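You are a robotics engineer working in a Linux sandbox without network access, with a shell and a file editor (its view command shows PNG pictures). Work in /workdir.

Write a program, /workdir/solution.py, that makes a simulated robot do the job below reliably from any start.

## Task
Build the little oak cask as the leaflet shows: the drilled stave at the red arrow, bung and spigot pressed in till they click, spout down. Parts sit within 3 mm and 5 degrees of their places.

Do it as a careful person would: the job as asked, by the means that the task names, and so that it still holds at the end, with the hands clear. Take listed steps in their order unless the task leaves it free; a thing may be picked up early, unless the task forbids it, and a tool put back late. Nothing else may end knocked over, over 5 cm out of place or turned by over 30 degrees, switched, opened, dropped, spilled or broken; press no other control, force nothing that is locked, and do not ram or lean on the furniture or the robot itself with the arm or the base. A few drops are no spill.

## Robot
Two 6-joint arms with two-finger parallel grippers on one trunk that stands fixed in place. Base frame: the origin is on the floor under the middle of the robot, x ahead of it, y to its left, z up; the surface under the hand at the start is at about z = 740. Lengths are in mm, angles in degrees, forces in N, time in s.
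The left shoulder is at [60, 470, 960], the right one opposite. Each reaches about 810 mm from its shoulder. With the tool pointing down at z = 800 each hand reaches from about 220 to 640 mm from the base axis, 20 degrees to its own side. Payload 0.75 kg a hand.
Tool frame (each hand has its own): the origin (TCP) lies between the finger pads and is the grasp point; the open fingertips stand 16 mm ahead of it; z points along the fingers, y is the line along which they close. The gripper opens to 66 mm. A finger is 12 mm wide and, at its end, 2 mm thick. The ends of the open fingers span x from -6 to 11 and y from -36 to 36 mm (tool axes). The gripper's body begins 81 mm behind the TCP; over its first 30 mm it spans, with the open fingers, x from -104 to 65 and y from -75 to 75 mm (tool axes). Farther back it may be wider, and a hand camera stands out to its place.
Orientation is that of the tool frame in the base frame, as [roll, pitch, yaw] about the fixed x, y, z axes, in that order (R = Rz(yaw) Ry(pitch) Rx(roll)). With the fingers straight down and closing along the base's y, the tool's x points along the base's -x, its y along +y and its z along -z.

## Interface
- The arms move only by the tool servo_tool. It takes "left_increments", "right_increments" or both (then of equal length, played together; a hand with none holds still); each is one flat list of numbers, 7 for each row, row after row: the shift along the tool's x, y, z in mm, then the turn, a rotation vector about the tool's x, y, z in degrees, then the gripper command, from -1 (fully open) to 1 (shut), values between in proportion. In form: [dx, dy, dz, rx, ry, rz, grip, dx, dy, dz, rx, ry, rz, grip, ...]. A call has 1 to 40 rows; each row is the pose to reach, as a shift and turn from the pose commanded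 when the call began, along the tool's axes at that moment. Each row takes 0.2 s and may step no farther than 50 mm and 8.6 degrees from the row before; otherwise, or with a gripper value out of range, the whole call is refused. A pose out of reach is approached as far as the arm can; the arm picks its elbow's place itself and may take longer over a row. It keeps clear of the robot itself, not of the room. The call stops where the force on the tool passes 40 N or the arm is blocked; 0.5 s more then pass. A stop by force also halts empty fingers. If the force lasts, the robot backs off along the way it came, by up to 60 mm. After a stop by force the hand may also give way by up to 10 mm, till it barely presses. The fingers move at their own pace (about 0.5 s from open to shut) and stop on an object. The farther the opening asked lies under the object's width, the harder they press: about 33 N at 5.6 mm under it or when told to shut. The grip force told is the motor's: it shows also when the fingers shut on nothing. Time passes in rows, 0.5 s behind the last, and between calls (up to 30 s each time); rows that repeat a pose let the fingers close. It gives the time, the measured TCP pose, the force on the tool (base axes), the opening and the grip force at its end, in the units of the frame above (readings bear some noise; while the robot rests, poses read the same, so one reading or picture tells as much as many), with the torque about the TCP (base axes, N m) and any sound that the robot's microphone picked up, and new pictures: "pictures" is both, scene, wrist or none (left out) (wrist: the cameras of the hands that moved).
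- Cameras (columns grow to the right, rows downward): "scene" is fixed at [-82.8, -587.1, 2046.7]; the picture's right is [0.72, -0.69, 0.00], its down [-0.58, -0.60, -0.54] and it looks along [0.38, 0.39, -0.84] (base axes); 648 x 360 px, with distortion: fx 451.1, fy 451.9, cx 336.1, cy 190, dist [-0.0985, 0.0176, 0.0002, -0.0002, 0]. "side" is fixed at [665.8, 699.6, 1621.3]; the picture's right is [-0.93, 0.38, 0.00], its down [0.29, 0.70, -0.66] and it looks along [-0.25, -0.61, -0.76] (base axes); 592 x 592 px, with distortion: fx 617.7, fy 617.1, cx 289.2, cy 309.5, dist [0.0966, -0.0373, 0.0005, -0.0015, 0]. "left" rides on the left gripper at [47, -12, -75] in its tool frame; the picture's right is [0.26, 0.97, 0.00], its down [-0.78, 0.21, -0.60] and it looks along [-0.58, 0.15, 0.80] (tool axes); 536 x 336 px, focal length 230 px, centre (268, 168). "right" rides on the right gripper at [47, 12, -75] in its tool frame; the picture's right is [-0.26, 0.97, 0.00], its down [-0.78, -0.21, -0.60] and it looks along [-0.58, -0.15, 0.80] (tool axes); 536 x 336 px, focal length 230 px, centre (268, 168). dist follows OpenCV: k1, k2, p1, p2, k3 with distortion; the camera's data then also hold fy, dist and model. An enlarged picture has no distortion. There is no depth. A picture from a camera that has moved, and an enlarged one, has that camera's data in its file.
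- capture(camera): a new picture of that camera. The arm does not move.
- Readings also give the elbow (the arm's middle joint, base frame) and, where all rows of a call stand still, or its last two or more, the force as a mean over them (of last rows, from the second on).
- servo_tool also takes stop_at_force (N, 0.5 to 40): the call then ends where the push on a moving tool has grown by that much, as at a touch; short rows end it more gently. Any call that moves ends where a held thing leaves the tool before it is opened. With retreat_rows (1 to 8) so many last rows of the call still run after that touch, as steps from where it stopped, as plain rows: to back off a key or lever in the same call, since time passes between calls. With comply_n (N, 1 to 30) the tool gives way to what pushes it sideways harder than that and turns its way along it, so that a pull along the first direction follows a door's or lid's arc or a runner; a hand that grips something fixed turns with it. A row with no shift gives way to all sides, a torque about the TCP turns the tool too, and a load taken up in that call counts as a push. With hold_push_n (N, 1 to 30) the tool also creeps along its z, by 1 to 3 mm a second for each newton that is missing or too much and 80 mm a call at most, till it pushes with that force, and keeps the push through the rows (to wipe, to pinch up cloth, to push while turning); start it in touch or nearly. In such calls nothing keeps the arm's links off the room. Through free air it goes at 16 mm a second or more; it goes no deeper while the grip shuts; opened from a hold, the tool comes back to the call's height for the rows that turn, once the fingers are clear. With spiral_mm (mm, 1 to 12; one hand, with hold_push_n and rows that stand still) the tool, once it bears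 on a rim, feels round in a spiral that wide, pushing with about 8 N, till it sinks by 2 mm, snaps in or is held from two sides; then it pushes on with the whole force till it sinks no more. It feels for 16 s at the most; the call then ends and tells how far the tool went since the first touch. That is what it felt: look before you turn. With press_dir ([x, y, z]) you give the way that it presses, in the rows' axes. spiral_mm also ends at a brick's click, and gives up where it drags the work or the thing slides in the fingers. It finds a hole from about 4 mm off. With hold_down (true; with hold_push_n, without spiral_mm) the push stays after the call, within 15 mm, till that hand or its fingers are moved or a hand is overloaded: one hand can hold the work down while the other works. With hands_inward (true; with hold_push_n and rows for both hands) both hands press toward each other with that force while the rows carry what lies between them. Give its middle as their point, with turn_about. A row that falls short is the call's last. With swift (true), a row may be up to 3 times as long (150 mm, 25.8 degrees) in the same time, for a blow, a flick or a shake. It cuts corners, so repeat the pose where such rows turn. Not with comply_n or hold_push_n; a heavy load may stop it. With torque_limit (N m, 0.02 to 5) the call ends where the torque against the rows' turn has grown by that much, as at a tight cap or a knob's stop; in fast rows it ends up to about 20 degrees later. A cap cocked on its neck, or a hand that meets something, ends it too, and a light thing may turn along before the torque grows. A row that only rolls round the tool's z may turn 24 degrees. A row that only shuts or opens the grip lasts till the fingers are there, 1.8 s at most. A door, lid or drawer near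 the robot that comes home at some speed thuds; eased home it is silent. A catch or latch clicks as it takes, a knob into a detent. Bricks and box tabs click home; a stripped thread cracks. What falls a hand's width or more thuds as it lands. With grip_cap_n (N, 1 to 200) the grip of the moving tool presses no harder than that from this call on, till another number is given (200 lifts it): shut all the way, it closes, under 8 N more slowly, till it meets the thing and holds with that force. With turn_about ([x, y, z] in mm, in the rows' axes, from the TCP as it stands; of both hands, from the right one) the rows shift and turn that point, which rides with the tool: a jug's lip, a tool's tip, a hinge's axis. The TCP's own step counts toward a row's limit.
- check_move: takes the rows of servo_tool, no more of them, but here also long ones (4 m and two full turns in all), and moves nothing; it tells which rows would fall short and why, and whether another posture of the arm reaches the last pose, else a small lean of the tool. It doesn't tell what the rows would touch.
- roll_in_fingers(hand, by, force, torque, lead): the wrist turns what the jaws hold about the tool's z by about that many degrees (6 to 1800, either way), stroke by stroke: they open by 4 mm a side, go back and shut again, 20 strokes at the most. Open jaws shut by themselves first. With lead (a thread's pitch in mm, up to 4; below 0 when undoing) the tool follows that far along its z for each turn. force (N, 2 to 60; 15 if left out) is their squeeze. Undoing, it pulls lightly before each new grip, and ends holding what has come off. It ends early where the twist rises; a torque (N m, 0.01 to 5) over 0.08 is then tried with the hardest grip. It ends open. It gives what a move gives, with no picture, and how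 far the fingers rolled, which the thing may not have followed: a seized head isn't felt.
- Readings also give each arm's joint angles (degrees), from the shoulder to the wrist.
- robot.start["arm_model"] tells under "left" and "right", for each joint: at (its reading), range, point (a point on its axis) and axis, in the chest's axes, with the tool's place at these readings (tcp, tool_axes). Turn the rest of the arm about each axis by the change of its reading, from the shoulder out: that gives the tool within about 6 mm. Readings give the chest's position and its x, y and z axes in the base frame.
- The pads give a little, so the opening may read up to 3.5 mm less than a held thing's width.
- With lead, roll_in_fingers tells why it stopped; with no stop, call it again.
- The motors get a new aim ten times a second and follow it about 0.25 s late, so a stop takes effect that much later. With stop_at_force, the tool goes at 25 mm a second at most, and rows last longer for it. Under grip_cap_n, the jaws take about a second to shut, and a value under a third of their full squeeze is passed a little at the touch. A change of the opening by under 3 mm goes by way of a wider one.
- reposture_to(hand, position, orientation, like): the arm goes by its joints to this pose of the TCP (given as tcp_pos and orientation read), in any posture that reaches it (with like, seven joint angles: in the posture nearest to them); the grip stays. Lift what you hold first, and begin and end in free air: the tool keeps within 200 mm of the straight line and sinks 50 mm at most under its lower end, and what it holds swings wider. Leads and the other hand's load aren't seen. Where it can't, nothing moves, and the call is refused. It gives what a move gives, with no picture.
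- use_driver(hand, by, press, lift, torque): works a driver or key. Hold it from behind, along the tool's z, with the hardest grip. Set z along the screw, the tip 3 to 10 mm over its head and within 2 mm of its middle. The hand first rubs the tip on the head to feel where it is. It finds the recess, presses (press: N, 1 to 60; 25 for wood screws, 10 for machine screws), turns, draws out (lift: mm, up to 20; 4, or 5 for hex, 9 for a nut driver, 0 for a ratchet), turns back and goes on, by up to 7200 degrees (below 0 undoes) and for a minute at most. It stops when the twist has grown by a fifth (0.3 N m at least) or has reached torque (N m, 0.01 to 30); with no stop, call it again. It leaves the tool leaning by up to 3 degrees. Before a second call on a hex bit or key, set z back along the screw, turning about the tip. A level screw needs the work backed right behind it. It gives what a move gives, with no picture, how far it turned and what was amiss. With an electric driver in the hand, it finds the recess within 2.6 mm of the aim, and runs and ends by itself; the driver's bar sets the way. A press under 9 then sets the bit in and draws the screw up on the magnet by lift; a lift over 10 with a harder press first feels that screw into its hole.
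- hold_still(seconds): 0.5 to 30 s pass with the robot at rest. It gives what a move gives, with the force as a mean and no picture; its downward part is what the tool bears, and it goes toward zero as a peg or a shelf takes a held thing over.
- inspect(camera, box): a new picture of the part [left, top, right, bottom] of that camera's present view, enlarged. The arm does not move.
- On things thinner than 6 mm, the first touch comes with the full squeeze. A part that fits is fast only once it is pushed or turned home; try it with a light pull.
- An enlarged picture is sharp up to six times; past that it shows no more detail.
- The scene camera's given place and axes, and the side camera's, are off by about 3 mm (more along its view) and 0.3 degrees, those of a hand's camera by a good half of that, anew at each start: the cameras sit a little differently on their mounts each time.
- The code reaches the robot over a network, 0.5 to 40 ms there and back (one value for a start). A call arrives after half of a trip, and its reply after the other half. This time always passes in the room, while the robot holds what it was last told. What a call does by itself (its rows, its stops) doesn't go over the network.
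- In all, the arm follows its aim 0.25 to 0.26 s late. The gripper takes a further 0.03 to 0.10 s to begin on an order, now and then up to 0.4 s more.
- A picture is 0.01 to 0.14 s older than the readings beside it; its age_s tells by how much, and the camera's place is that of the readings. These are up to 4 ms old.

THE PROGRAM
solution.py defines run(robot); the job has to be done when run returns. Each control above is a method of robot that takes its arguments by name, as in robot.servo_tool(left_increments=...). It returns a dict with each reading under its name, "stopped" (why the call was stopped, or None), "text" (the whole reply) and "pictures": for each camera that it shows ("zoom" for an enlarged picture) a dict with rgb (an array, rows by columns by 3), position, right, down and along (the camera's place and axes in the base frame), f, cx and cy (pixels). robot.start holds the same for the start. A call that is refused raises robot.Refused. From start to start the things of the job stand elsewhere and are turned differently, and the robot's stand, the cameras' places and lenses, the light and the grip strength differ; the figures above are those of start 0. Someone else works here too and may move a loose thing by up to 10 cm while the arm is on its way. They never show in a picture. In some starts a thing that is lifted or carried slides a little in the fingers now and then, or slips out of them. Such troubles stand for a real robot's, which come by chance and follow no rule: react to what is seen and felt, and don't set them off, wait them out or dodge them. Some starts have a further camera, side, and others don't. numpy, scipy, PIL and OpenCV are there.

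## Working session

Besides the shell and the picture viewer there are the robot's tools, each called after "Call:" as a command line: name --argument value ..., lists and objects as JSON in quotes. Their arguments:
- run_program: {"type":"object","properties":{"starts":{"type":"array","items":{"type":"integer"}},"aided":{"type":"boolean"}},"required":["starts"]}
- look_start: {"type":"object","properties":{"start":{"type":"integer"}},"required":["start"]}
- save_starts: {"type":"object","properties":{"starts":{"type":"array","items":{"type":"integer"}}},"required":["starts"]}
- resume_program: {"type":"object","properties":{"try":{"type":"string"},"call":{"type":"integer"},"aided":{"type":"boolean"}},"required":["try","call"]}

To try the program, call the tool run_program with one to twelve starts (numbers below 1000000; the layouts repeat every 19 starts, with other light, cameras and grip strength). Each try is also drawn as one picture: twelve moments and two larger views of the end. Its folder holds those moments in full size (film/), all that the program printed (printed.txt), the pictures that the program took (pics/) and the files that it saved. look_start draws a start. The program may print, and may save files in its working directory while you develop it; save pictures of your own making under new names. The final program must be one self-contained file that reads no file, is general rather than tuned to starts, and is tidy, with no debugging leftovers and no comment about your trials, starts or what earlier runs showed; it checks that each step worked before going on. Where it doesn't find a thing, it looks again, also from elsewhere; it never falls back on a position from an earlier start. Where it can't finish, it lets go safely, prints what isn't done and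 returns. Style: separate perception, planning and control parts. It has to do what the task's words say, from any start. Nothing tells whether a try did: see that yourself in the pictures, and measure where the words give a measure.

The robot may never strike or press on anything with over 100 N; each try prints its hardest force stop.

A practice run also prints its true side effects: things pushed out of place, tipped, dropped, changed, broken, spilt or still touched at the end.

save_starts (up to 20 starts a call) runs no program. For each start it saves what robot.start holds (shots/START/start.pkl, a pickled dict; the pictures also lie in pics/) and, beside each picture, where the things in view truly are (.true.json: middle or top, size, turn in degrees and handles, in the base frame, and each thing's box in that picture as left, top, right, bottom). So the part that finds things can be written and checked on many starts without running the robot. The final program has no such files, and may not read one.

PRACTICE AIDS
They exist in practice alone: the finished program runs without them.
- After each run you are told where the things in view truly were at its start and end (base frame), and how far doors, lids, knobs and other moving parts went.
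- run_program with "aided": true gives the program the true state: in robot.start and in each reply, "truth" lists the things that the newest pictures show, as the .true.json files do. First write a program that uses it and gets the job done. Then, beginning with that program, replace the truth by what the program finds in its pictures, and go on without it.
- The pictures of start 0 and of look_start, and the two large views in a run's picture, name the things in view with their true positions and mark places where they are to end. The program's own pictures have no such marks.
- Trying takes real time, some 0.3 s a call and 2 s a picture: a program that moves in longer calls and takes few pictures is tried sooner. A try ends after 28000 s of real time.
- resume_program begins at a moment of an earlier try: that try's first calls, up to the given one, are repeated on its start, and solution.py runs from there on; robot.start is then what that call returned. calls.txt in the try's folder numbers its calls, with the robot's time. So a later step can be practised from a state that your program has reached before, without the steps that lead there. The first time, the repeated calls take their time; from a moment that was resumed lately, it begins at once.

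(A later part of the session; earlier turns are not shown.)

```bash
cd /workdir && sed -n 231,520p src/g2_grips.py
```

```text
                    moved = pose(distance * ways[live]) @ tools[live]
                    room[live] = np.min([room[live], hand_clearance(moved, openings[live], firm) - distance / 20,
                                         hand_clearance(moved, openings[live], [thing]) + 2], 0)
                cost[live] += self.strain_at(hand, moved, slack=slack)
                cost += np.where(room > 0.8, 0.3 * np.maximum(4 - room, 0), np.inf)
                better = cost < best[0]
                for kept, new in zip(best, (cost, openings, ways)):
                    kept[better] = new[better]
        live = np.flatnonzero(np.isfinite(best[0]))
        if len(live):
            forearms = self.planner.forearms(hand, self.world.posture(hand, tools[live]))
            best[0][live[clearance(LIMB, forearms, obstacles) < 12]] = np.inf
        return best

    def is_pinned(self, thing):
        """Whether another part lies on this one."""
        others = [other for other in self.world.things if other.name in KINDS and other is not thing]
        room = clearance(thing.shape, pose(np.outer([0, 8, 16, 28, 45], Z)) @ thing.pose, others)
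        return room[1:].min() < min(room[0], 0) - 2.5

    def stands_in_a_hole(self, thing):
        return clearance(thing.shape, thing.pose[None], self.planner.room()[1:2])[0] < -4 and thing.pose[2, 2] > 0.98

    def ways_to_take(self, thing, lasts, shunned=(), most=2400):
        """Grips for a part where it lies, above all those that are among the lasts as well."""
        poses, widths, costs, families = KINDS[thing.name].first_grips
        tools, ways = thing.pose @ poses, []
        obstacles = self.planner.room([thing]) + [STAND]
        if self.stands_in_a_hole(thing):
            costs = np.where(families < 0, np.inf, costs)
        for place in shunned:
            costs = costs + 1.5 * (norm(apply(tools, -30 * Z) - apply(place, -30 * Z)) < 20)
        for hand in HANDS:
            own, live = np.full(len(tools), np.inf), np.flatnonzero(tools[:, 2, 2] < 0.3)
            own[live] = costs[live] + self.strain_at(hand, tools[live], pose(30 * Z) @ tools[live])
            onward = np.where(np.isin(families, [grip.family for grip in lasts if grip.hand == hand]), 0, HAND_OVER_COST)
            found = []
            for batch in cheapest_first(own + onward, 150, most):
                found += [Grip(poses[k], widths[k], own[k] + cost, hand, families[k], opening, way_out)
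                          for k, cost, opening, way_out in zip(batch, *self._open_hand(
                              hand, tools[batch], widths[batch], thing, obstacles, (18, 12, 7))) if np.isfinite(cost)]
                if len(found) > 30:
                    break
            ways += found
        return ways

    def placings(self, hand, thing, grips, seat, slack=0.0, most=120):
        """For each grip, the best way in which this hand can seat the part with it, or None.

        slack is how much of the usual margins may be given up.
        """
        spins = KINDS[thing.name].spins
        held = (spins[:, None] @ np.array([grip.pose for grip in grips])).reshape(-1, 4, 4)
        widths, costs = np.tile([(grip.width, grip.cost) for grip in grips], (len(spins), 1)).T
        obstacles = [body.grown(-slack) for body in self.planner.room([thing])] + [STAND]
        coming = [seat.at(seat.engage + 3) @ held, seat.at(seat.engage + 3, 1) @ held,
                  seat.at(seat.engage + 20, 1) @ held]
        costs = (costs + norm(held[:, :3, 3] - seat.tip) / 250
                 + self.strain_at(hand, *coming, seat.at(seat.shorts[-1]) @ held, slack=slack))
        by_grip = costs.reshape(len(spins), -1)
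        by_grip[by_grip > np.sort(by_grip, 0)[:5][-1]] = np.inf
        for tools in coming:
            live = np.flatnonzero(np.isfinite(costs))
            room = hand_clearance(tools[live], widths[live], obstacles)
            costs[live] += np.where(room < 3, np.inf, 0.08 * np.maximum(6 - room, 0))
        best = [None] * len(grips)
        for rank, short in enumerate(seat.shorts):
            live = [k for k in np.argsort(costs) if np.isfinite(costs[k]) and not best[k % len(grips)]][:most]
            found = self._open_hand(hand, seat.at(short) @ held[live], widths[live],
                                    Body("", thing.shape, seat.at(short)), obstacles, (12, 7), slack) if live else ()
            for k, cost, opening, way_out in zip(live, *found):
                cost, j = cost + costs[k] + 0.5 * rank, k % len(grips)
                if cost < (best[j].cost if best[j] else np.inf):
                    best[j] = Placing(cost, spins[k // len(grips)], short, opening, way_out)
        return best

    def ways_to_seat(self, thing, seat):
        """The grips, one of each family, from which a hand can seat the part."""
        grips = KINDS[thing.name].grips
        return [replace(grip, hand=hand, cost=placing.cost) for hand in HANDS
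                for grip, placing in zip(grips, self.placings(hand, thing, grips, seat)) if placing]

    def _meeting_strain(self, shape, grip):
        tools = self.meetings @ pose(-shape.centre) @ grip.pose
        joints = backward(grip.hand, tools) - self.world.state[self.world.arm_slots[grip.hand]][OFFSET]
        return strain(joints) + np.where(room_to_move(joints) > 8, 0, np.inf)

    @staticmethod
    def _room_between(giver, takers):
        """How far each taker's hand stays from the giver's, as the one comes and the other leaves."""
        tools, openings = np.array([grip.pose for grip in takers]), np.array([grip.width + 16 for grip in takers])
        return np.min([hand_clearance(tools @ pose(-b * Z), openings,
                                      hand_bodies("", giver.pose @ pose(-a * Z), giver.width + 14))
                       for a, b in ((0, 0), (0, 30), (30, 0))], 0)

    def meeting(self, thing, giver, taker, strains):
        """The pose at which the part can pass from one grip to the other, or None."""
        planner, world = self.planner, self.world
        x, y, z = world.on_kit(self.meetings)[:, :3, 3].T
        costs = strains + z / 200 + np.maximum(TABLE_EDGE + 100 - x, 0) / 70 + np.maximum(120 - np.hypot(x, y), 0) / 80
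        parts = self.meetings[[k for k in np.argsort(costs)[:30] if np.isfinite(costs[k])]] @ pose(-thing.shape.centre)
        obstacles = planner.room([thing])
        for grip, back in itertools.product((giver, taker), (0, STAND_OFF)):
            if len(parts):
                joints = world.posture(grip.hand, parts @ grip.pose @ pose(-back * Z))
                parts = parts[(room_to_move(joints) > JOINT_MARGIN) & (clearance(thing.shape, parts, obstacles) > 24)
                              & (planner.arm_clearance(grip.hand, joints, obstacles, FULL_OPENING, False) > 20)]
        for part in parts:
            giving = arm_bodies(giver.hand, *world.reach(giver.hand, world.posture(giver.hand, part @ giver.pose)), 40)
            taking = world.posture(taker.hand, part @ taker.pose @ pose(np.outer([0, -STAND_OFF], Z)))
            if (planner.arm_clearance(taker.hand, taking, giving[3:], FULL_OPENING, False).min() > 20
                    and clearance(LIMB, planner.forearms(taker.hand, taking), giving).min() > 24):
                return part
        return None

    def _passes(self, thing, givers, takers):
        """Yield (cost, giver, taker, strains) for the pairs of grips that may meet."""
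        reach = {}

        def strains_of(grip):
            if id(grip) not in reach:
                reach[id(grip)] = self._meeting_strain(thing.shape, grip)
            return reach[id(grip)]

        for giver in givers:
            others = [taker for taker in takers if taker.hand != giver.hand]
            for taker, room in zip(others, self._room_between(giver, others) if others else ()):
                if room > 12:
                    strains = strains_of(giver) + strains_of(taker)
                    count = np.isfinite(strains).sum()
                    if count:
                        yield HAND_OVER_COST + 0.08 * (FAR - room) + 1 / count + strains.min(), giver, taker, strains

    def chain(self, thing, firsts, lasts):
        """The cheapest row of grips from one of the firsts to a family of the lasts.

        Returns (cost, first grip, the grip that takes over from it or None, where they meet) or None.
        """
        kind, last_cost = KINDS[thing.name], {(grip.hand, grip.family): grip.cost for grip in lasts}
        direct = [(grip.cost + last_cost[grip.hand, grip.family], grip, None, None)
                  for grip in firsts if (grip.hand, grip.family) in last_cost]
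        best = min(direct, key=lambda plan: plan[0], default=None)
        if not firsts or not lasts or (best and best[0] < 2.5 + min(g.cost for g in firsts) + min(last_cost.values())):
            return best
        firsts, lasts = varied(firsts, 10), varied(lasts, 10)
        lasts = [replace(grip, pose=spin @ grip.pose) for grip in lasts for spin in kind.spins[::3]]
        plans = [(giver.cost + cost + taker.cost, giver, taker, strains)
                 for cost, giver, taker, strains in self._passes(thing, firsts, lasts)]
        found = self._first_workable(thing, plans)
        if not found and not best:
            middles = [replace(grip, hand=hand) for hand in HANDS for grip in kind.all_grips() if grip.cost < 0.25]
            middles = [middles[k] for k in self.planner.random.permutation(len(middles))[:140]]
            onward = {}
            for cost, last, middle, strains in self._passes(thing, lasts, middles):
                if np.isfinite(strains).sum() > 3:
                    onward[id(middle)] = min(onward.get(id(middle), np.inf), cost + last.cost)
            plans = [(giver.cost + cost + taker.cost + onward[id(taker)], giver, taker, strains)
                     for cost, giver, taker, strains in self._passes(thing, firsts, [g for g in middles if id(g) in onward])]
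            found = self._first_workable(thing, plans)
        return min(filter(None, (best, found)), key=lambda plan: plan[0], default=None)

    def _first_workable(self, thing, plans):
        for cost, giver, taker, strains in sorted(plans, key=lambda plan: plan[0])[:25]:
            part = self.meeting(thing, giver, taker, strains)
            if part is not None:
                return cost, giver, taker, part
        return None


def varied(grips, most):
    """The cheapest grips of each hand, leaving out those much like a cheaper one."""
    chosen = []
    for hand in HANDS:
        own = [grip for grip in grips if grip.hand == hand]
        if own:
            places = apply(np.array([grip.pose for grip in own]), np.array([0 * X, -50 * Z, 30 * X])).reshape(-1, 9)
            chosen += [own[k] for k in distinct(places, -np.array([grip.cost for grip in own]), 24, most)]
    return chosen


# ======================================================================================
# Planning: pressing on a part, dragging it, and laying it down.
# ======================================================================================

@dataclass
class Touch:
    """Shut fingertips that meet a point of a part and then go on by a shift, all in the part's frame."""
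    cost: float
    hand: str
    pose: np.ndarray
    point: np.ndarray
    shift: np.ndarray


def pressing_points(thing, seat):
    """Where a part that hangs short of its seat is pressed."""
    if thing.name in HOOPS or thing.name == "lid":
        radius, height = (thing.shape.corners[:, 0].max() - 0.5, thing.shape.corners[:, 2].max())
        rim = circle(44, 7.3, 36) if thing.name == "lid" else circle(radius, height, 36)
        return apply(thing.pose, rim[np.argsort(-apply(thing.pose, rim)[:, 2])[:7]])
    ends = {"stick": 120 * Z, "bung": 14.1 * Z, "spigot": -39.1 * X}
    return apply(thing.pose, np.array([ends.get(seat.name, [-2.5, 0, STAVE_HEIGHT])]))


class TouchPlanner:
    def __init__(self, grips):
        self.grips, self.planner, self.world, self.random = grips, grips.planner, grips.world, grips.planner.random

    def touch(self, thing, points, way, shifts=None, worth=0.0, count=4000):
        """The best way to press along way on one of these points, each with its shift and its worth; or None."""
        shifts = np.zeros_like(points) if shifts is None else shifts
        which = self.random.integers(len(points), size=count)
        tools = frame(0 * Z, way + 0.75 * self.random.normal(size=(count, 3)), self.random.normal(size=(count, 3)))
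        corners = apply(tools, FINGERTIPS)
        foremost = np.exp(corners @ way - (corners @ way).max(1, keepdims=True))
        tools = pose(points[which] - (corners * foremost[..., None]).sum(1) / foremost.sum(1, keepdims=True)) @ tools
        slant = angle(tools[:, :3, 2], way)
        costs = np.where(slant < 62, slant / 40, np.inf) - np.broadcast_to(worth, len(points))[which]
        stages = [pose(-4 * way) @ tools, pose(shifts[which]) @ tools, pose(-14 * way) @ tools,
                  pose(-14 * way) @ tools @ pose(-STAND_OFF * Z)]
        obstacles, found = self.planner.room([thing]) + [STAND], []
        for hand in HANDS:
            own = costs + self.grips.strain_at(hand, *stages)
            for batch in cheapest_first(own, 100, 800):
                room = np.min([hand_clearance(stage[batch], 0, obstacles) + 1.5 for stage in stages]
                              + [hand_clearance(stage[batch], 0, [thing]) + 2 for stage in stages[::2]], 0)
                room[clearance(LIMB, self.planner.forearms(hand, self.world.posture(hand, tools[batch])), obstacles) < 12] = 0
                found += [(own[k] + 0.3 * max(4 - free, 0), hand, k) for k, free in zip(batch, room) if free > 1]
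                if sum(other == hand for _, other, _ in found) > 10:
                    break
        if not found:
            return None
        cost, hand, k = min(found)
        back = inv(thing.pose)
        return Touch(cost, hand, back @ tools[k], apply(back, points[which[k]]), back[:3, :3] @ shifts[which[k]])

    def drag(self, thing, count=400):
        """A touch that draws a part out of a tight spot or nearer to an arm; or None."""
        shape, obstacles = thing.shape, self.planner.room([thing])[1:]
        skin = apply(thing.pose, np.vstack([solid.skin for solid in shape.bulk[:1]]))
        axis = thing.pose[:3, 2]
        along = (skin - thing.centre) @ axis
        stations = self.random.uniform(-0.8, 0.8, count) * along.max()
        heights = np.exp((skin[:, 2] - skin[:, 2].max()) / 3) * (np.abs(along - stations[:, None]) < 12) + 1e-30
        points = heights @ skin / heights.sum(1, keepdims=True)
        shifts = heading(self.random.uniform(0, 360, count)) * self.random.uniform(12, 50, (count, 1))
        ends = pose(shifts + 4 * Z) @ thing.pose
        start = clearance(shape, pose(4 * Z) @ thing.pose[None], obstacles)[0]
        halfway, room = (clearance(shape, poses, obstacles) for poses in (pose(4 * Z + shifts / 2) @ thing.pose, ends))
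        reach = np.min([norm((apply(ends, shape.centre) - shoulder)[:, :2]) for shoulder in SHOULDER.values()], 0)
        worth = np.minimum(room, 14) / 6 - np.maximum(reach - 560, 0) / 25 - np.abs(stations) / 70
        on_table = apply(self.world.on_kit(ends), shape.centre)[:, 0] > TABLE_EDGE + 40
        usable = on_table & (np.minimum(halfway, room) > min(start, 0) - 3)
        if not usable.any():
            return None
        worth = worth + 0.3 * self.random.normal(size=count)
        return self.touch(thing, points[usable], -Z, shifts[usable], worth[usable], 12000)

    def resting_place(self, thing, count=20000):
        """A tool pose at which the held part hangs low over a free spot of the mat or the table; or None."""
        hand, world = thing.holder, self.world
        side = 1 if hand == "left" else -1
        spots = self.random.uniform([-150, 130], [40, 500], (count, 2)) * [1, side]
        in_hand = inv(world.tool(hand)) @ thing.pose
        parts = pose(np.c_[spots, floor_heights(spots)], Rotation.random(count, self.random).as_matrix())
        parts = world.kit.pose @ parts @ pose(-thing.shape.centre)
        bodies = [Body("", thing.shape, in_hand), *hand_bodies(hand, np.eye(4), world.opening[hand] + 12)]
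        corners = np.vstack([apply(body.pose, body.shape.corners[::len(body.shape.corners) // 48 + 1]) for body in bodies])
        floors = apply(parts, thing.shape.centre)[:, 2]
        lifts = floors - apply(parts @ inv(in_hand), corners)[..., 2].min(1) + 5
        tools = pose(np.outer(lifts, Z)) @ parts @ inv(in_hand)
        costs = lifts / 8 + 10 * (parts[:, 2, 2] < 0) * (thing.name == "lid") + self.grips.strain_at(hand, tools, pose(50 * Z) @ tools)
        obstacles = self.planner.room()
        for batch in cheapest_first(costs, 100, 1500):
            joints = world.posture(hand, tools[batch])
            free = ((self.planner.arm_clearance(hand, joints, obstacles[1:], FULL_OPENING) > 12)
                    & (self.planner.arm_clearance(hand, joints, obstacles[:1]) > -3))
            if free.any():
                return tools[batch[free][0]]
        return None
```

```bash
cd /workdir && cat src/h_control.py
```

```text
# ======================================================================================
# Control: moving the soft arms, working the grippers and taking pictures.
# ======================================================================================

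FRICTION_LAG = np.array([0.26, 0.75, 0.42, 0.2, 0.17, 0.27])
JOINT_STIFFNESS = np.array([0.85, 2.6, 2.2, 1.1, 0.64, 0.15])  # N m per degree
LEAST_STEP = np.array([0.5, 0.7, 0.7, 0.55, 0.55, 0.6])
SHUT = 0.0


class Lag:
    """A Kalman filter, for each joint, of how far its aim has to lead it: for its load and for its friction."""

    def __init__(self):
        self.state = np.c_[np.zeros(6), FRICTION_LAG]
        self.spread = np.array([np.diag([0.3, 0.25 * size]) ** 2 for size in FRICTION_LAG])

    def lead(self, ways):
        return self.state[:, 0] + ways * self.state[:, 1]

    def learn(self, lead, steps):
        """Take in the lead that is left after these steps; only joints that ran at the end tell anything."""
        travel = min(np.abs(steps.sum(0)[:5]).max(), 40)
        self.spread[:, 0, 0] += 0.05 ** 2 + (travel * np.array([0.001, 0.012, 0.008, 0.012, 0.008, 0.003])) ** 2
        slopes = np.c_[np.ones(6), np.sign(steps[-1])]
        along = (self.spread @ slopes[..., None])[..., 0]
        gain = along / (dot(slopes, along) + 0.17 ** 2)[:, None] * (np.abs(steps[-1]) > 0.4)[:, None]
        self.state += gain * np.clip(lead - dot(slopes, self.state), -1, 1)[:, None]
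        self.spread -= gain[:, :, None] * along[:, None, :]


class Setback(Exception):
    """A step didn't work; the work can go on from a new look at things."""


class Lost(Setback):
    def __init__(self, thing, what="isn't where it was"):
        super().__init__(f"the {thing.name} {what}")
        self.thing = thing


class Driver:
    """Plays joint paths as servo rows, leading each joint by the lag that friction gives it."""

    def __init__(self, robot, world):
        self.robot, self.world, self.reply = robot, world, robot.start
        self.aim = dict(world.joints)
        self.lag = {hand: Lag() for hand in HANDS}
        self.opening = {hand: FULL_OPENING for hand in HANDS}
        self.aim_is_known = {hand: False for hand in HANDS}
        self.clicks = 0

    def _take(self, reply):
        self.reply = reply
        self.world.read(reply)
        self.clicks += "click" in reply["text"]

    def _lose_aim(self, hand):
        self.aim[hand], self.aim_is_known[hand] = self.world.joints[hand], False

    def _check_hold(self, hand):
        for thing in self.world.held_by(hand) if self.opening[hand] == SHUT else ():
            if "left the tool" in (self.reply["stopped"] or "") or (self.world.opening[hand] < 3 and thing.name not in HOOPS):
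                self.world.put(thing, thing.pose, doubt(5, 5))
                raise Lost(thing, "has slipped out")

    def regain_aim(self, hand):
        """In free air, set the commanded pose to the present one, so that it is known again."""
        if not self.aim_is_known[hand]:
            joints = self.world.joints[hand]
            try:
                self._take(self.robot.reposture_to(hand=hand, position=list(self.reply[hand + "_tcp_pos"]),
                                                   orientation=list(self.reply[hand + "_orientation"])))
                self.aim[hand], self.aim_is_known[hand] = joints, True
            except self.robot.Refused:
                pass

    def _play(self, hand, aims, most_lag=np.inf):
        """Send commanded postures as rows. Returns whether all of them ran, with no joint left far behind."""
        for part in np.array_split(aims, (len(aims) + 39) // 40):
            rows = inv(forward(hand, self.aim[hand])[0]) @ forward(hand, part)[0]
            grip = np.full(len(rows), 1 - 2 * self.opening[hand] / FULL_OPENING)
            increments = np.c_[rows[:, :3, 3], rotvec(rows), grip].ravel().tolist()
            self._take(self.robot.servo_tool(**{hand + "_increments": increments}))
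            self.aim[hand] = part[-1]
            stopped = (self.reply["stopped"] or "commanded pose is now" in self.reply["text"]
                       or np.abs(part[-1] - self.world.joints[hand]).max() > most_lag)
            if stopped:
                self._lose_aim(hand)
            self._check_hold(hand)
            if stopped:
                return False
        return True

    def _in_rows(self, hand, path, leads, pace):
        """The aims, row by row, for a path: before each leg the aim takes its lead, then it goes pace mm a row."""
        joints = self.world.joints[hand]
        stops = np.c_[np.repeat([joints, *path], 2, 0)[:-1], np.repeat([self.aim[hand] - joints, *leads], 2, 0)[1:]]
        fine = np.vstack([stops[:1], *[np.linspace(a, b, 30)[1:] for a, b in zip(stops, stops[1:])]])
        tools = forward(hand, fine[:, :6])[0]
        mm, degrees = gap(tools[:-1], tools[1:])
        effort = np.max([mm / pace, degrees / min(7.2, pace / 3),
                         (np.abs(np.diff(fine, axis=0)) / np.repeat([11, 0.9], 6)).max(1)], 0)
        done = np.r_[0, np.cumsum(effort + 1e-9)]
        marks = np.linspace(0, done[-1], int(done[-1]) + 2)[1:]
        if pace > 6:
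            marks = np.r_[marks[:-1], done[-1] - marks[0] * np.array([0.45, 0.15, 0])]
        rows = np.column_stack([np.interp(marks, done, column) for column in fine.T])
        return rows[:, :6] + rows[:, 6:]

    def follow(self, hand, path, pace=38.0, opening=None, in_touch=False):
        """Lead the readings through these postures. Returns whether the move ran to its end."""
        if opening is not None:
            self.opening[hand] = opening
        path, lag = np.atleast_2d(path), self.lag[hand]
        steps = np.diff(np.vstack([self.world.joints[hand], path]), axis=0)
        ways = np.clip(steps / np.minimum(0.15, 0.1 * np.abs(steps).max(1, keepdims=True) + 1e-6), -1, 1)
        finished = self._play(hand, self._in_rows(hand, path, lag.lead(ways), pace), np.inf if in_touch else 6)
        if finished and not in_touch:
            lag.learn(self.aim[hand] - self.world.joints[hand], steps)
        return finished

    def grip(self, hand, opening):
        self.opening[hand] = min(opening, FULL_OPENING)
        self._play(hand, np.array([self.aim[hand]] * 3))
        return self.world.opening[hand]

    def force(self, hand):
        return norm(np.array(self.reply[hand + "_force"]))

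    def _shift_aim(self, hand, aim, step):
        return self._play(hand, np.linspace(self.aim[hand], aim, int(np.abs(aim - self.aim[hand]).max() / step) + 3)[1:])

    def ease(self, hand):
        """Take the strain off an arm that has pressed on something."""
        self._shift_aim(hand, self.world.joints[hand] + self.lag[hand].lead(0), 1.2)

    def slopes(self, hand, point):
        """How a point that rides with the tool moves with each joint, in m per radian."""
        tools = self.world.reach(hand, self.world.joints[hand] + 0.01 * np.eye(6))[0]
        return np.degrees(apply(tools @ inv(self.world.tool(hand)), point) - point) / 10

    def give(self, hand, point, force):
        """How many degrees each joint gives under a force at a point that rides with the tool."""
        return self.slopes(hand, point) @ force / JOINT_STIFFNESS

    def lean(self, hand, tool, point, force):
        """Aim beyond a pose by just as much as makes a point of the hand push with this force when it is there."""
        aim = self.world.posture(hand, tool) + self.give(hand, point, force)
        ways = np.clip((aim - self.world.joints[hand]) / 0.15, -1, 1)
        return self._shift_aim(hand, aim + self.lag[hand].lead(ways), 0.55)

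    def outlook(self, camera):
        """A stand-in view that tells where things would appear in the camera's picture."""
        return self.world.view(camera, self.robot.start["pictures"][camera])

    def picture(self, camera, around=None):
        """A new view; with points to look around, an enlarged one of their surroundings."""
        if around is None:
            return self.world.view(camera, self.robot.capture(camera=camera)["pictures"][camera])
        whole = self.outlook(camera)
        pixels = whole.project(around)
        low, high = pixels.min(0), pixels.max(0)
        half = whole.size / 2 * np.clip(((high - low + 8) / whole.size).max(), 1 / 6, 1)
        middle = np.clip((low + high) / 2, half, whole.size - half)
        frame_box = np.r_[middle - half, middle + half].astype(int).tolist()
        return self.world.view(camera, self.robot.inspect(camera=camera, box=frame_box)["pictures"]["zoom"])


class Mover(Driver):
    """Moves that keep clear of what the world knows."""

    def __init__(self, robot, planner):
        super().__init__(robot, planner.world)
        self.planner = planner

    def go(self, hand, joints, opening=None):
        """Travel to a posture; the other arm makes way if it has to and is free."""
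        widest = None if opening is None else max(opening, self.world.opening[hand])
        route = self.planner.route(hand, joints, widest)
        if route is None and joints is not REST[hand] and not self.world.held_by(OTHER[hand]):
            self.park(OTHER[hand])
            route = self.planner.route(hand, joints, widest)
        if route is None:
            raise Setback(f"no way for the {hand} arm")
        self.travel(hand, route, opening)

    def travel(self, hand, route, opening=None):
        if not self.follow(hand, route, opening=opening):
            raise Setback(f"the {hand} arm was stopped on its way")
        if not self.aim_is_known[hand]:
            self.regain_aim(hand)
            self.follow(hand, route[-1])

    def go_to(self, hand, tool, opening=None):
        joints = self.world.posture(hand, tool)
        if room_to_move(joints) < -3:
            raise Setback(f"a pose is out of the {hand} arm's reach")
        self.go(hand, joints, opening)

    def park(self, hand):
        if np.abs(self.world.joints[hand] - REST[hand]).max() > 2:
            self.go(hand, REST[hand])

    def make_room(self, hand, *tools):
        """Park the other arm if it would be near this one at any of these poses."""
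        joints = self.world.posture(hand, np.array(tools))
        if self.planner.arm_clearance(hand, joints, self.planner.other_arm(hand), FULL_OPENING).min() < FAR:
            self.park(OTHER[hand])

    def slide(self, hand, *tools, pace=12.0, **options):
        """Lead the tool straight through these poses."""
        path = self.planner.line(hand, tools)
        if path is None:
            raise Setback(f"the {hand} arm can't follow a line")
        if not self.follow(hand, path, pace, **options):
            raise Setback(f"the {hand} hand was stopped")

    def back_off(self, hand, way):
        """Draw the hand away along a vector, as far as the arm can follow it."""
        for share in (1, 0.6, 0.3):
            path = self.planner.line(hand, [pose(share * way) @ self.world.tool(hand)])
            if path is not None:
                return self.follow(hand, path, 10, in_touch=True)
        return False

    def land(self, hand, start, tool):
        """Come to a pose from about a start, with every joint running: one that is to move just a little sticks."""
        world = self.world
        first, goal = world.posture(hand, np.array([start, tool]))
        ways = np.where(np.abs(goal - first) > 0.15, np.sign(goal - first), list(itertools.product((1, -1), repeat=6)))
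        firsts = goal - ways * np.maximum(np.abs(goal - first), LEAST_STEP)
        points = np.vstack([FINGERTIPS, *[apply(inv(world.tool(hand)) @ thing.pose, thing.shape.corners)
                                          for thing in world.held_by(hand)]])
        stray = norm(apply(world.reach(hand, firsts)[0], points) - apply(start, points)).max(1)
        if not self.follow(hand, [firsts[stray.argmin()], goal], 4.5):
            raise Setback(f"the {hand} hand was stopped")
```

```bash
cd /workdir && cat src/i_eyes.py
```

```text
# ======================================================================================
# Looking: choosing pictures, and keeping the world up to date with them.
# ======================================================================================

# Zones of the table, as their corners in the kit's frame.
LEFT_ZONE, RIGHT_ZONE = np.array([[-235, 70], [235, 530]]), np.array([[-215, -440], [150, -80]])
HOLDER_ZONE, MIDDLE_ZONE = np.array([[-240, 110], [-100, 250]]), np.array([[-240, -140], [190, 140]])
WIDE_ZONES = (MIDDLE_ZONE, np.array([[-240, 0], [280, 600]]), np.array([[-240, -560], [280, 0]]))
USUAL_ZONES = {"stave": LEFT_ZONE, "tap stave": LEFT_ZONE, "stick": HOLDER_ZONE, "bung": HOLDER_ZONE,
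               "spigot": MIDDLE_ZONE, "lid": RIGHT_ZONE, **dict.fromkeys(HOOPS, RIGHT_ZONE)}
HOMES = {"stick": pose(STICK_HOLDER), "bung": pose([-160, 187.1, -17.8]), "spigot": pose(SPIGOT_REST)}
LEAST_SCORES = {"stick": 20, "bung": 12, "spigot": 15, "lid": 40, **dict.fromkeys(HOOPS, 40)}
# The least score, share and lead of a fit that is believed.
AS_EXPECTED, CLEARLY, BEYOND_DOUBT = (2.0, 0.45, 0.0), (8.0, 0.45, 1.5), (12.0, 0.5, 2.0)
# How far from a part, and how steeply from above, a hand's camera looks at it.
CLOSE_UP = (170, 280), (10, 85)


def within(zone, point):
    return ((point[:2] > zone[0]) & (point[:2] < zone[1])).all()


def spots_on(thing, centre=None, reach=60, most=24):
    """Some edge points of a thing: all over it, or near a point."""
    points = apply(thing.pose, thing.shape.points)
    if centre is not None:
        away = norm(points - centre)
        points = points[away < max(reach, away.min() + 15)]
    return points[::len(points) // most + 1]


def hand_near(point):
    return "left" if point[1] > 0 else "right"


def first_finds(studies, count):
    """The first so many views that showed a thing, allowing for two that didn't."""
    return list(itertools.islice(filter(None, itertools.islice(studies, count + 2)), count))


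class Eyes:
    def __init__(self, mover):
        self.mover, self.planner, self.world = mover, mover.planner, mover.world
        self.fixed = [name for name in FIXED_CAMERAS if name in self.world.mounts]

    def look(self, camera, things=(), around=None, **search):
        """Take a picture and measure the kit and these things. Returns the view and all that was found."""
        view = self.mover.picture(camera, around)
        found = [self.world.kit] if self.world.measure(camera, view, self.world.kit) else []
        return view, found + [thing for thing in things if self.world.measure(camera, view, thing, **search)]

    def look_closely(self, camera, things, spots, **search):
        """The same with an enlarged picture of the spots; no picture is taken if the camera can't show them."""
        outlook = self.mover.outlook(camera)
        shown = spots[outlook.shows(spots, self.world.things)]
        if len(shown) < 3 or (camera in HANDS and norm(shown - outlook.eye).min() > 400):
            return None, []
        return self.look(camera, things, np.vstack([shown, ball(shown.mean(0), 55)]), **search)

    def find_near(self, camera, view, thing, leeway):
        """Seek a thing in a view, farther from its supposed place than its doubt allows."""
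        self.world.loosen(thing, leeway)
        fit = self.world.measure(camera, view, thing, BEYOND_DOUBT, samples=5000)
        if not fit:
            self.world.loosen(thing, -leeway)
        return fit

    def _move_to_see(self, hand, spots, known, distances, elevations, avoid):
        world, planner = self.world, self.planner
        opening = world.opening[hand] if world.held_by(hand) else FULL_OPENING
        scenery = [thing for thing in world.things if thing.holder != hand] + world.arm(OTHER[hand])
        for _ in range(4):
            found = planner.viewpoint(hand, spots, known, scenery, planner.surroundings(hand) + list(avoid),
                                      distances, elevations, opening)
            route = planner.route(hand, found[0], opening) if found and found[1] > 0 else None
            if route is not None:
                self.mover.travel(hand, route, None if world.held_by(hand) else opening)
                return True
        return False

    def tour(self, hand, spots, distances, elevations, avoid=()):
        """Bring a hand's camera to one viewpoint after another, each adding most to what is known of the spots."""
        known = np.tile(0.1 * np.eye(3), (len(spots), 1, 1))
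        while self._move_to_see(hand, spots, known, distances, elevations, avoid):
            outlook = self.mover.outlook(hand)
            known += bearing_information(outlook.eye, spots) * outlook.shows(spots, self.world.things)[:, None, None]
            yield

    def studies(self, thing, hand, spots, hosts=(), avoid=()):
        """Measure a thing from ever new viewpoints; yields each view in the kit's frame, or None if it isn't found."""
        leeway = doubt(4, 5)
        for _ in self.tour(hand, spots, *CLOSE_UP, avoid):
            whole, found = self.look(hand, [thing], sure=CLEARLY)
            if thing not in found and self.find_near(hand, whole, thing, leeway):
                found.append(thing)
            close, also = self.look_closely(hand, [*hosts, thing], spots, sure=AS_EXPECTED if thing in found else CLEARLY)
            if thing in found + also:
                yield (close or whole).seen_from(self.world.kit.pose)
            else:
                leeway = doubt(8, 12)
                yield None

    def watch(self, thing, seat, spots, hosts=()):
        """Measure a held part in one camera after another, till its tip's place is well known.

        Returns whether any camera found it.
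        """
        seen = False
        for camera in (OTHER[thing.holder], *reversed(self.fixed), thing.holder):
            seen |= thing in self.look_closely(camera, [*hosts, thing], spots)[1]
            if seen and self.world.doubt_between(thing, seat.tip, seat.host) < 0.4:
                break
        return seen

    def find_in_hand(self, thing):
        """Measure how a part sits in the hand. Returns whether it was found."""
        if thing in self.look(thing.holder, [thing], sure=CLEARLY, samples=5000)[1]:
            return True
        return bool(first_finds(self.studies(thing, OTHER[thing.holder], spots_on(thing)), 1))

    def others_on_kit(self, thing):
        back = inv(self.world.kit.pose)
        return [other.moved(back) for other in self.world.things if other is not thing]

    def check_ends(self, thing, views):
        """Turn a stave over or end for end if the views, in the kit's frame, show it so. Returns whether they do."""
        world, others, fits = self.world, self.others_on_kit(thing), []
        for at in world.on_kit(thing.pose) @ STAVE_FLIPS:
            fit = locate(views, Body("", STAVE, at), doubt(3, 3), others, 2, 400)
            fits.append(replace(fit, score=fit.score + shade_score(views, Body("", STAVE, fit.pose), others)))
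        best = max(fits, key=lambda fit: fit.score)
        if best.score < 1.05 * fits[0].score + 4:
            return False
        world.put(thing, world.kit.pose @ best.pose, doubt(2, 2), thing.holder)
        return True

    def _views_at_hand(self, spots, cameras):
        looks = [self.look_closely(camera, (), spots) for camera in cameras]
        return [view.seen_from(self.world.kit.pose) for view, found in looks if found]

    def _views_around(self, spots, count):
        return [view for hand in HANDS for _ in itertools.islice(self.tour(hand, spots, (200, 300), (10, 70)), count)
                for view in self._views_at_hand(spots, [hand])]

    def _fit_in_seat(self, seat, views):
        """The best pose, in the kit's frame, for a part that is in its seat or caught on its way there."""
        others, shape = self.others_on_kit(seat.thing), seat.thing.shape
        spread = doubt([1.5, 1.5, 3], [3, 3, 1]) if seat.has_play else doubt(2, 2)
        fits = [locate(views, Body("", shape, self.world.on_kit(seat.at(height))), spread, others, 2, 600)
                for height in seat.perches]
        return max(fits, key=lambda fit: fit.score)

    def examine(self, seat):
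        """Measure the part that has been let go at a seat; with more views unless it is plainly home."""
        thing, world = seat.thing, self.world
        spots = np.vstack([spots_on(Body("", thing.shape, seat.at(height))) for height in (0, seat.perches[-1])])
        views = self._views_at_hand(spots, (*HANDS, *self.fixed))
        fit = self._fit_in_seat(seat, views)
        if len(views) < 2 or fit.share < 0.5 or not seat.is_home(world.kit.pose @ fit.pose):
            fit = self._fit_in_seat(seat, views + self._views_around(spots, 1))
        if fit.share < 0.35:
            raise Lost(thing)
        world.put(thing, world.kit.pose @ fit.pose, fit.spread + doubt(0.3, 0.3))

    def review(self, seats):
        """Those of the filled seats whose parts now seem to be out of place."""
        spots = np.vstack([spots_on(seat.thing, most=8) for seat in seats])
        views = self._views_around(spots, 2) + self._views_at_hand(spots, self.fixed)
        fits = [self._fit_in_seat(seat, views) for seat in seats]
        return [seat for seat, fit in zip(seats, fits)
                if fit.in_sight > 40 and (fit.share < 0.35 or not seat.is_home(self.world.kit.pose @ fit.pose, 0.8))]


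class Scout:
    """Finds the kit and the parts whose places aren't known."""

    def __init__(self, eyes):
        self.eyes, self.mover, self.planner, self.world = eyes, eyes.mover, eyes.planner, eyes.world
        self.searches = Counter()

    def get_bearings(self):
        """Find the kit and the leaflet, and learn how each arm differs from its readings."""
        world, mover = self.world, self.mover
        for hand in HANDS:
            world.measure_fingers(hand, mover.picture(hand))
            mover.regain_aim(hand)
            mover.follow(hand, REST[hand])
        table = apply(IN_FRONT, box(-240, 330, -450, 450, TABLE_LEVEL, 10))
        views = [(camera, mover.picture(camera, table)) for camera in self.eyes.fixed]
        if not [1 for camera, view in views if world.measure(camera, view, world.kit, samples=8000)]:
            raise Setback("the kit isn't to be seen")
        if not world.named("leaflet"):
            leaflet = world.add("leaflet", LEAFLET, world.kit.pose @ pose([190, 0, TABLE_LEVEL]),
                                doubt([20, 35, 2], [0.3, 1.5, 9]))
            world.measure(*views[0], leaflet)
        base = spots_on(world.kit, world.kit.pose[:3, 3], 120)
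        for hand in HANDS:
            found = 0
            for _ in itertools.islice(self.eyes.tour(hand, base, (270, 360), (45, 85)), 5):
                view = mover.picture(hand)
                world.measure_fingers(hand, view)
                found += bool(world.measure(hand, view, world.kit, (30, 0.4, 5), samples=5000))
                if found == 2:
                    break
            mover.park(hand)
        return True

    def _gather_views(self, zone, count):
        """Views of a zone from several sides, in the kit's frame."""
        world, eyes = self.world, self.eyes
        hand = hand_near(apply(world.kit.pose, np.r_[zone.mean(0), 0]))
        self.mover.park(OTHER[hand])
        spots = np.stack(np.meshgrid(*np.linspace(*zone, 9).T), -1).reshape(-1, 2)
        spots = apply(world.kit.pose, np.c_[spots, floor_heights(spots) + 30])
        around, views = spots if np.ptp(zone, axis=0).max() < 200 else None, []
        for _ in itertools.islice(eyes.tour(hand, spots, (240, 380), (50, 88)), count + 2):
            view, found = eyes.look(hand, around=around)
            views += [view.seen_from(world.kit.pose)] if found else []
            if len(views) == count:
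                break
        self.mover.park(hand)
        return views + [eyes.look(camera, around=spots)[0].seen_from(world.kit.pose) for camera in eyes.fixed]

    def lacking(self, name):
        """How many parts of this name are nowhere in the world; the tap stave counts as a stave."""
        if "stave" in name:
            return 10 - len(self.world.named("stave") + self.world.named("tap stave"))
        return 1 - len(self.world.named(name))

    def _check_known(self, zone, views):
        """Correct or forget the loose parts in a zone. Returns all that is known, in the kit's frame."""
        world = self.world
        bodies = {thing: thing.moved(inv(world.kit.pose)) for thing in world.things}
        for thing, body in list(bodies.items()):
            if thing.name in KINDS and not thing.seated and within(zone, body.centre):
                fit = refine(views, body, body.pose, doubt(2, 2), [other for other in bodies.values() if other is not body])
                if fit.share >= 0.42:
                    body.pose = fit.pose
                    world.put(thing, world.kit.pose @ fit.pose, fit.spread + doubt(1, 1))
                elif fit.in_sight > 20:
                    world.forget(thing)
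                    del bodies[thing]
        return bodies.values()

    def take_stock(self, zone, names, count):
        """Look over a zone: check the loose parts known there, and seek the lacking ones of these names."""
        world, views = self.world, self._gather_views(zone, count)
        search = Search(views, self._check_known(zone, views))

        def add(name, fit):
            thing = world.add(name, KINDS[name].shape, world.kit.pose @ fit.pose, fit.spread + doubt(1, 1))
            if name == "stave":
                thing.drilled = drilled_score(views, fit.pose, search.known)
            else:
                search.explain(Body(name, thing.shape, fit.pose))

        for name in [name for name in HOMES if name in names and self.lacking(name)]:
            fit = search.fit(KINDS[name].shape, HOMES[name])
            if fit.score > LEAST_SCORES[name] and fit.share > 0.5:
                add(name, fit)
        if any("stave" in name for name in names) and self.lacking("stave"):
            for fit in search.staves(self.lacking("stave")):
                add("stave", fit)
        for name in [name for name in names if name in LEAST_SCORES and self.lacking(name)]:
            shape = KINDS[name].shape
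            fits = [search.fit(shape, at) for at in search.resting(shape, KINDS[name].rests, zone)]
            if name in HOOPS:
                fits = [fit for fit in fits if hoop_metal(views, Body(name, shape, fit.pose), search.known) == name]
            best = max(fits, key=lambda fit: fit.score, default=None)
            if best and best.score > LEAST_SCORES[name]:
                add(name, best)

    def survey(self):
        """The first look over the whole table."""
        self.take_stock(RIGHT_ZONE, ["lid", *HOOPS, "spigot"], 4)
        self.take_stock(LEFT_ZONE, ["stick", "stave"], 8)
        self.planner.unseen_height = 12
        self.take_stock(HOLDER_ZONE, ["stick", "bung"], 3)
        return True

    def seek(self, name):
        """Look for a part where it usually is; when asked again, in one wider zone after another."""
        zones = (USUAL_ZONES[name], *WIDE_ZONES)
        self.searches[name] += 1
        self.take_stock(zones[(self.searches[name] - 1) % len(zones)], [name], 6)

    def seek_around(self, thing):
        """Give up what was known of a part, and look for it around its last place."""
        place = apply(inv(self.world.kit.pose), thing.centre)[:2]
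        self.world.forget(thing)
        self.take_stock(np.clip(place + [[-150], [150]], *WORK_SPACE[:, :2]), [thing.name], 5)

    def find_tap_stave(self):
        """Look closely at the staves, the likeliest first, till one shows the tap hole."""
        eyes = self.eyes
        for thing in sorted(self.world.named("stave"), key=lambda thing: -thing.drilled):
            views = first_finds(eyes.studies(thing, hand_near(thing.centre), spots_on(thing, apply(thing.pose, TAP_HOLE))), 2)
            eyes.check_ends(thing, views)
            thing.drilled = drilled_score(views, self.world.on_kit(thing.pose), [thing.moved(inv(self.world.kit.pose)),
                                                                                 *eyes.others_on_kit(thing)])
            if thing.drilled > 5:
                thing.name, thing.shape = "tap stave", TAP_STAVE
                return
```

```bash
cd /workdir && cat src/j_skills.py
```

```text
# ======================================================================================
# Control: taking a part up, passing it on, seating it, pressing on it and laying it down.
# ======================================================================================

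IN_A_NEW_GRIP = doubt([2.5, 1.2, 2.5], 4.5)
AFTER_A_CARRY = doubt([1.2, 0.4, 1.2], [1, 2, 1])
AFTER_A_TOUCH = doubt([0.3, 0.15, 0.3], [0.3, 0.6, 0.3])
SEATING_FORCES, CLICKING_FORCES = (5, 9, 13), (8, 14, 20, 26, 32)
MOST_FORCE = 28
MOST_PECKS = 24


class Hands:
    def __init__(self, eyes):
        self.eyes, self.mover, self.world = eyes, eyes.mover, eyes.world

    def grip_on(self, thing):
        """The grip by which a part is held now."""
        hand = thing.holder
        return Grip(inv(thing.pose) @ self.world.tool(hand), self.world.opening[hand] + 1.5, hand=hand)

    def _close_on(self, thing, grip):
        """Come to a grip from a stand-off, looking on the way, and shut the fingers."""
        hand, world, mover = grip.hand, self.world, self.mover

        def tool_at(distance):
            tool = thing.pose @ grip.pose
            return pose(distance * (-tool[:3, 2] if grip.way_out is None else grip.way_out)) @ tool

        if not thing.holder:
            mover.make_room(hand, tool_at(STAND_OFF), tool_at(0))
        mover.go_to(hand, tool_at(STAND_OFF), FULL_OPENING)
        planned = tool_at(0)
        world.loosen(thing, doubt(1.5, 1.5))
        if thing not in self.eyes.look(hand, [thing], sure=AS_EXPECTED)[1]:
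            raise Lost(thing) if thing.holder else Setback(f"the {thing.name} isn't to be seen")
        if not thing.holder and np.any(np.array(gap(planned, tool_at(0))) > (5, 6)):
            raise Setback(f"the {thing.name} has shifted")
        mover.slide(hand, tool_at(22), opening=grip.opening)
        self.eyes.look(hand, [thing])
        if gap(tool_at(22), world.tool(hand))[0] > 2.5:
            mover.land(hand, tool_at(40), tool_at(22))
        mover.slide(hand, tool_at(0), pace=8, in_touch=True)
        width = mover.grip(hand, SHUT)
        if not min(grip.width - 5, 5) < width < max(grip.width + 5, 42 * (grip.family < 0)):
            self._let_go_of(grip, tool_at(STAND_OFF))
            raise Lost(thing, "wasn't gripped as planned")

    def _let_go_of(self, grip, stand_off):
        self.mover.ease(grip.hand)
        self.mover.grip(grip.hand, max(grip.opening, self.world.opening[grip.hand] + 6))
        self.mover.back_off(grip.hand, (stand_off - self.world.tool(grip.hand))[:3, 3])

    def take(self, thing, grip):
        hand, world = grip.hand, self.world
        self._close_on(thing, grip)
        start = world.tool(hand)
        askew = np.abs(grip.pose[:3, 1]).max() < 0.999 and grip.family < 0
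        world.put(thing, thing.pose, IN_A_NEW_GRIP + askew * doubt(2, 8), hand)
        self.mover.back_off(hand, 30 * Z)
        if (world.tool(hand) - start)[2, 3] < 16:
            self.mover.slide(hand, start, pace=6, in_touch=True)
            world.put(thing, thing.pose, doubt(3, 3))
            self._let_go_of(grip, pose(STAND_OFF * grip.way_out) @ start)
            raise Lost(thing, "doesn't come up")
        if not self.eyes.find_in_hand(thing):
            raise Lost(thing)

    def pass_on(self, thing, taker, meeting):
        """Give a part from the hand that holds it to the other."""
        giver, world, mover = thing.holder, self.world, self.mover
        tool = meeting @ inv(thing.pose) @ world.tool(giver)
        mover.make_room(giver, tool)
        mover.go_to(giver, tool)
        world.loosen(thing, AFTER_A_CARRY)
        if thing not in self.eyes.look(giver, [thing], sure=AS_EXPECTED)[1] and not self.eyes.find_in_hand(thing):
            raise Lost(thing)
        self._close_on(thing, replace(taker, opening=min(taker.width + 18, FULL_OPENING)))
        world.put(thing, thing.pose, IN_A_NEW_GRIP, taker.hand)
        mover.grip(giver, world.opening[giver] + 16)
        mover.back_off(giver, -STAND_OFF * world.tool(giver)[:3, 2])
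        if thing in self.eyes.look(giver, [thing], sure=CLEARLY)[1]:
            self.eyes.look(taker.hand, [thing])
        elif not self.eyes.find_in_hand(thing):
            raise Lost(thing)

    def lay_down(self, thing, tool):
        """Lower a held part till the tool has this pose, and let it go."""
        hand, world, mover = thing.holder, self.world, self.mover
        mover.make_room(hand, tool)
        mover.go_to(hand, pose(50 * Z) @ tool)
        mover.slide(hand, tool, pace=6, in_touch=True)
        mover.grip(hand, world.opening[hand] + 14)
        world.put(thing, thing.pose, doubt(4, 6))
        mover.back_off(hand, STAND_OFF * unit(Z / 2 - tool[:3, 2]))

    def push(self, thing, touch, way, forces):
        """Press on a part with shut fingertips, harder and harder, and move them on. Returns whether it clicked."""
        hand, world, mover = touch.hand, self.world, self.mover

        def tool_at(distance, back=0.0):
            return pose(-distance * way) @ thing.pose @ touch.pose @ pose(-back * Z)

        mover.make_room(hand, tool_at(14, STAND_OFF), tool_at(0))
        mover.go_to(hand, tool_at(14, STAND_OFF), FULL_OPENING)
        self.eyes.look(hand, [thing])
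        mover.grip(hand, SHUT)
        mover.slide(hand, tool_at(14))
        self.eyes.look(hand)
        mover.land(hand, tool_at(14), tool_at(3))
        point, shift, clicks = apply(thing.pose, touch.point), thing.pose[:3, :3] @ touch.shift, mover.clicks
        mover.lean(hand, tool_at(0), point, forces[0] * way)
        sideways = 3 * unit(shift - way * (shift @ way)) * (angle(shift, way) > 45)
        for force in forces:
            if mover.clicks > clicks or mover.force(hand) > MOST_FORCE or not mover.lean(
                    hand, pose(shift) @ tool_at(0), point, force * way + sideways):
                break
        mover.ease(hand)
        mover.back_off(hand, -14 * way)
        mover.back_off(hand, -STAND_OFF * world.tool(hand)[:3, 2])
        world.put(thing, pose(0.7 * shift) @ thing.pose, doubt(1 + norm(shift) / 5, 1 + norm(shift) / 4))
        return mover.clicks > clicks


class Insertion:
    """Brings a held part into its seat: by sight up to the mouth, and from there by touch."""

    def __init__(self, eyes, thing, seat, placing):
        self.eyes, self.mover, self.world, self.random = eyes, eyes.mover, eyes.world, eyes.planner.random
        self.thing, self.seat, self.placing, self.hand = thing, seat, placing, thing.holder
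        self.hosts = [seat.host] if seat.on else []
        self.studies = iter(())

    def run(self):
        self.line_up()
        self.enter()
        self.drive_home()
        self.let_go()

    def tool_at(self, height, aside=0.0):
        return self.seat.at(height, aside) @ self.placing.spin @ inv(self.thing.pose) @ self.world.tool(self.hand)

    @property
    def tip(self):
        return apply(self.thing.pose, self.seat.tip)

    @property
    def spots(self):
        return np.vstack([spots_on(self.thing, self.tip), spots_on(self.thing, most=6)])

    def watch(self):
        if not self.eyes.watch(self.thing, self.seat, self.spots, self.hosts):
            self.world.loosen(self.thing, AFTER_A_CARRY)
            return self.eyes.watch(self.thing, self.seat, self.spots, self.hosts)
        return True

    def height(self):
        """How far the part is short of its seat; a wide part, at its hindmost side."""
        short, _, slant = self.seat.miss(self.thing.pose)
        return short + self.seat.has_play * 50 * np.sin(np.radians(slant))

    def height_after_touch(self):
        self.world.jog(self.hand)
        self.world.loosen(self.thing, AFTER_A_TOUCH)
        self.watch()
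        return self.height()

    def line_up(self):
        """Hold the part before its seat, and measure it there with the other hand's camera."""
        thing, seat, hand, world = self.thing, self.seat, self.hand, self.world
        start, end = self.tool_at(seat.engage + 20, 1), self.tool_at(self.placing.short)
        later = (self.tool_at(seat.engage + 13), end, pose(STAND_OFF * self.placing.way_out) @ end)
        self.mover.make_room(hand, start, *later)
        self.mover.go_to(hand, start)
        world.loosen(thing, AFTER_A_CARRY)
        avoid = [body.grown(ARM_MARGIN / 2) for tool in later
                 for body in arm_bodies(hand, *world.reach(hand, world.posture(hand, tool)), self.placing.opening)]
        at_mouth = apply(seat.at(seat.engage + 4) @ self.placing.spin @ inv(thing.pose), spots_on(thing, self.tip, 25, 8))
        self.studies = self.eyes.studies(thing, OTHER[hand], np.vstack([self.spots, at_mouth]), self.hosts, avoid)
        views = first_finds(self.studies, 2)
        if not views and not self.watch():
            raise Lost(thing)
        if "stave" in thing.name and views and self.eyes.check_ends(thing, views):
            raise Setback(f"the {thing.name} is the other way round")
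        if np.any(np.array(gap(start, self.tool_at(seat.engage + 20, 1))) > (9, 6)):
            raise Setback(f"the {thing.name} has slid in the fingers")

    def stray(self, attempt):
        """Where to aim beside the hole: against the way that a blocked tip skids, and more at random each time."""
        inward = self.seat.inward
        skid = self.mover.give(self.hand, self.tip, -inward) @ self.mover.slopes(self.hand, self.tip)
        skid = (skid - inward * (skid @ inward)) / abs(skid @ inward)
        dither = np.cross(inward, self.random.normal(size=3)) * min(0.12 * attempt, 1.1)
        return 0 * X if self.seat.has_play and attempt < 6 else dither - skid / max(norm(skid), 0.7)

    def hover(self, stray):
        """Come to rest just before the mouth, near enough to its line."""
        engage = self.seat.engage
        for _ in range(4):
            self.mover.land(self.hand, self.tool_at(engage + 13, 0.15), pose(stray) @ self.tool_at(engage + 3.5))
            if not self.watch():
                raise Lost(self.thing)
            if self.seat.miss(pose(-stray) @ self.thing.pose)[1] < 2:
                return

    def enter(self):
        """Peck at the hole till the part is in; one that has play must be centred as well."""
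        seat, hand, mover = self.seat, self.hand, self.mover
        bottom = self.placing.short or -1.5
        depth = bottom if seat.has_play else max(seat.engage - 6, bottom)
        inside = seat.engage - min(3, (seat.engage - depth) / 3)
        for attempt in range(MOST_PECKS):
            stray = self.stray(attempt)
            self.hover(stray)
            mover.slide(hand, pose(stray) @ self.tool_at(depth), pace=3, in_touch=True)
            if seat.miss(self.thing.pose)[0] < seat.engage - 1:
                if not seat.has_play:
                    mover.lean(hand, self.tool_at(depth), self.tip, 3 * seat.inward)
                is_in = self.height_after_touch() < inside
                if is_in and (not seat.has_play or seat.miss(self.thing.pose)[1] < 1 + attempt / 10):
                    return
            mover.slide(hand, self.tool_at(seat.engage + 6), pace=6, in_touch=True)
            self.world.loosen(self.thing, AFTER_A_TOUCH)
            if attempt % 4 == 3:
                next(self.studies, None)
        mover.slide(hand, self.tool_at(seat.engage + 20, 1))
        raise Setback(f"the {self.thing.name} doesn't go in")

    def drive_home(self):
        seat, mover, short = self.seat, self.mover, self.placing.short
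        clicks = mover.clicks
        for force in CLICKING_FORCES if seat.needs_click else (0,) * int(short > 0) + SEATING_FORCES:
            is_done = mover.clicks > clicks if seat.needs_click else seat.has_play or self.height() < short + 1.5
            if is_done or mover.force(self.hand) > MOST_FORCE:
                break
            if not mover.lean(self.hand, self.tool_at(short), self.tip, force * seat.inward):
                break
            self.height_after_touch()
        seat.has_clicked = mover.clicks > clicks

    def let_go(self):
        hand, world, mover = self.hand, self.world, self.mover
        if not self.seat.has_play:
            mover.ease(hand)
        mover.grip(hand, self.placing.opening)
        world.put(self.thing, self.seat.at(0) @ self.placing.spin, doubt(2, 2))
        self.seat.thing = self.thing
        mover.back_off(hand, STAND_OFF * self.placing.way_out)
```

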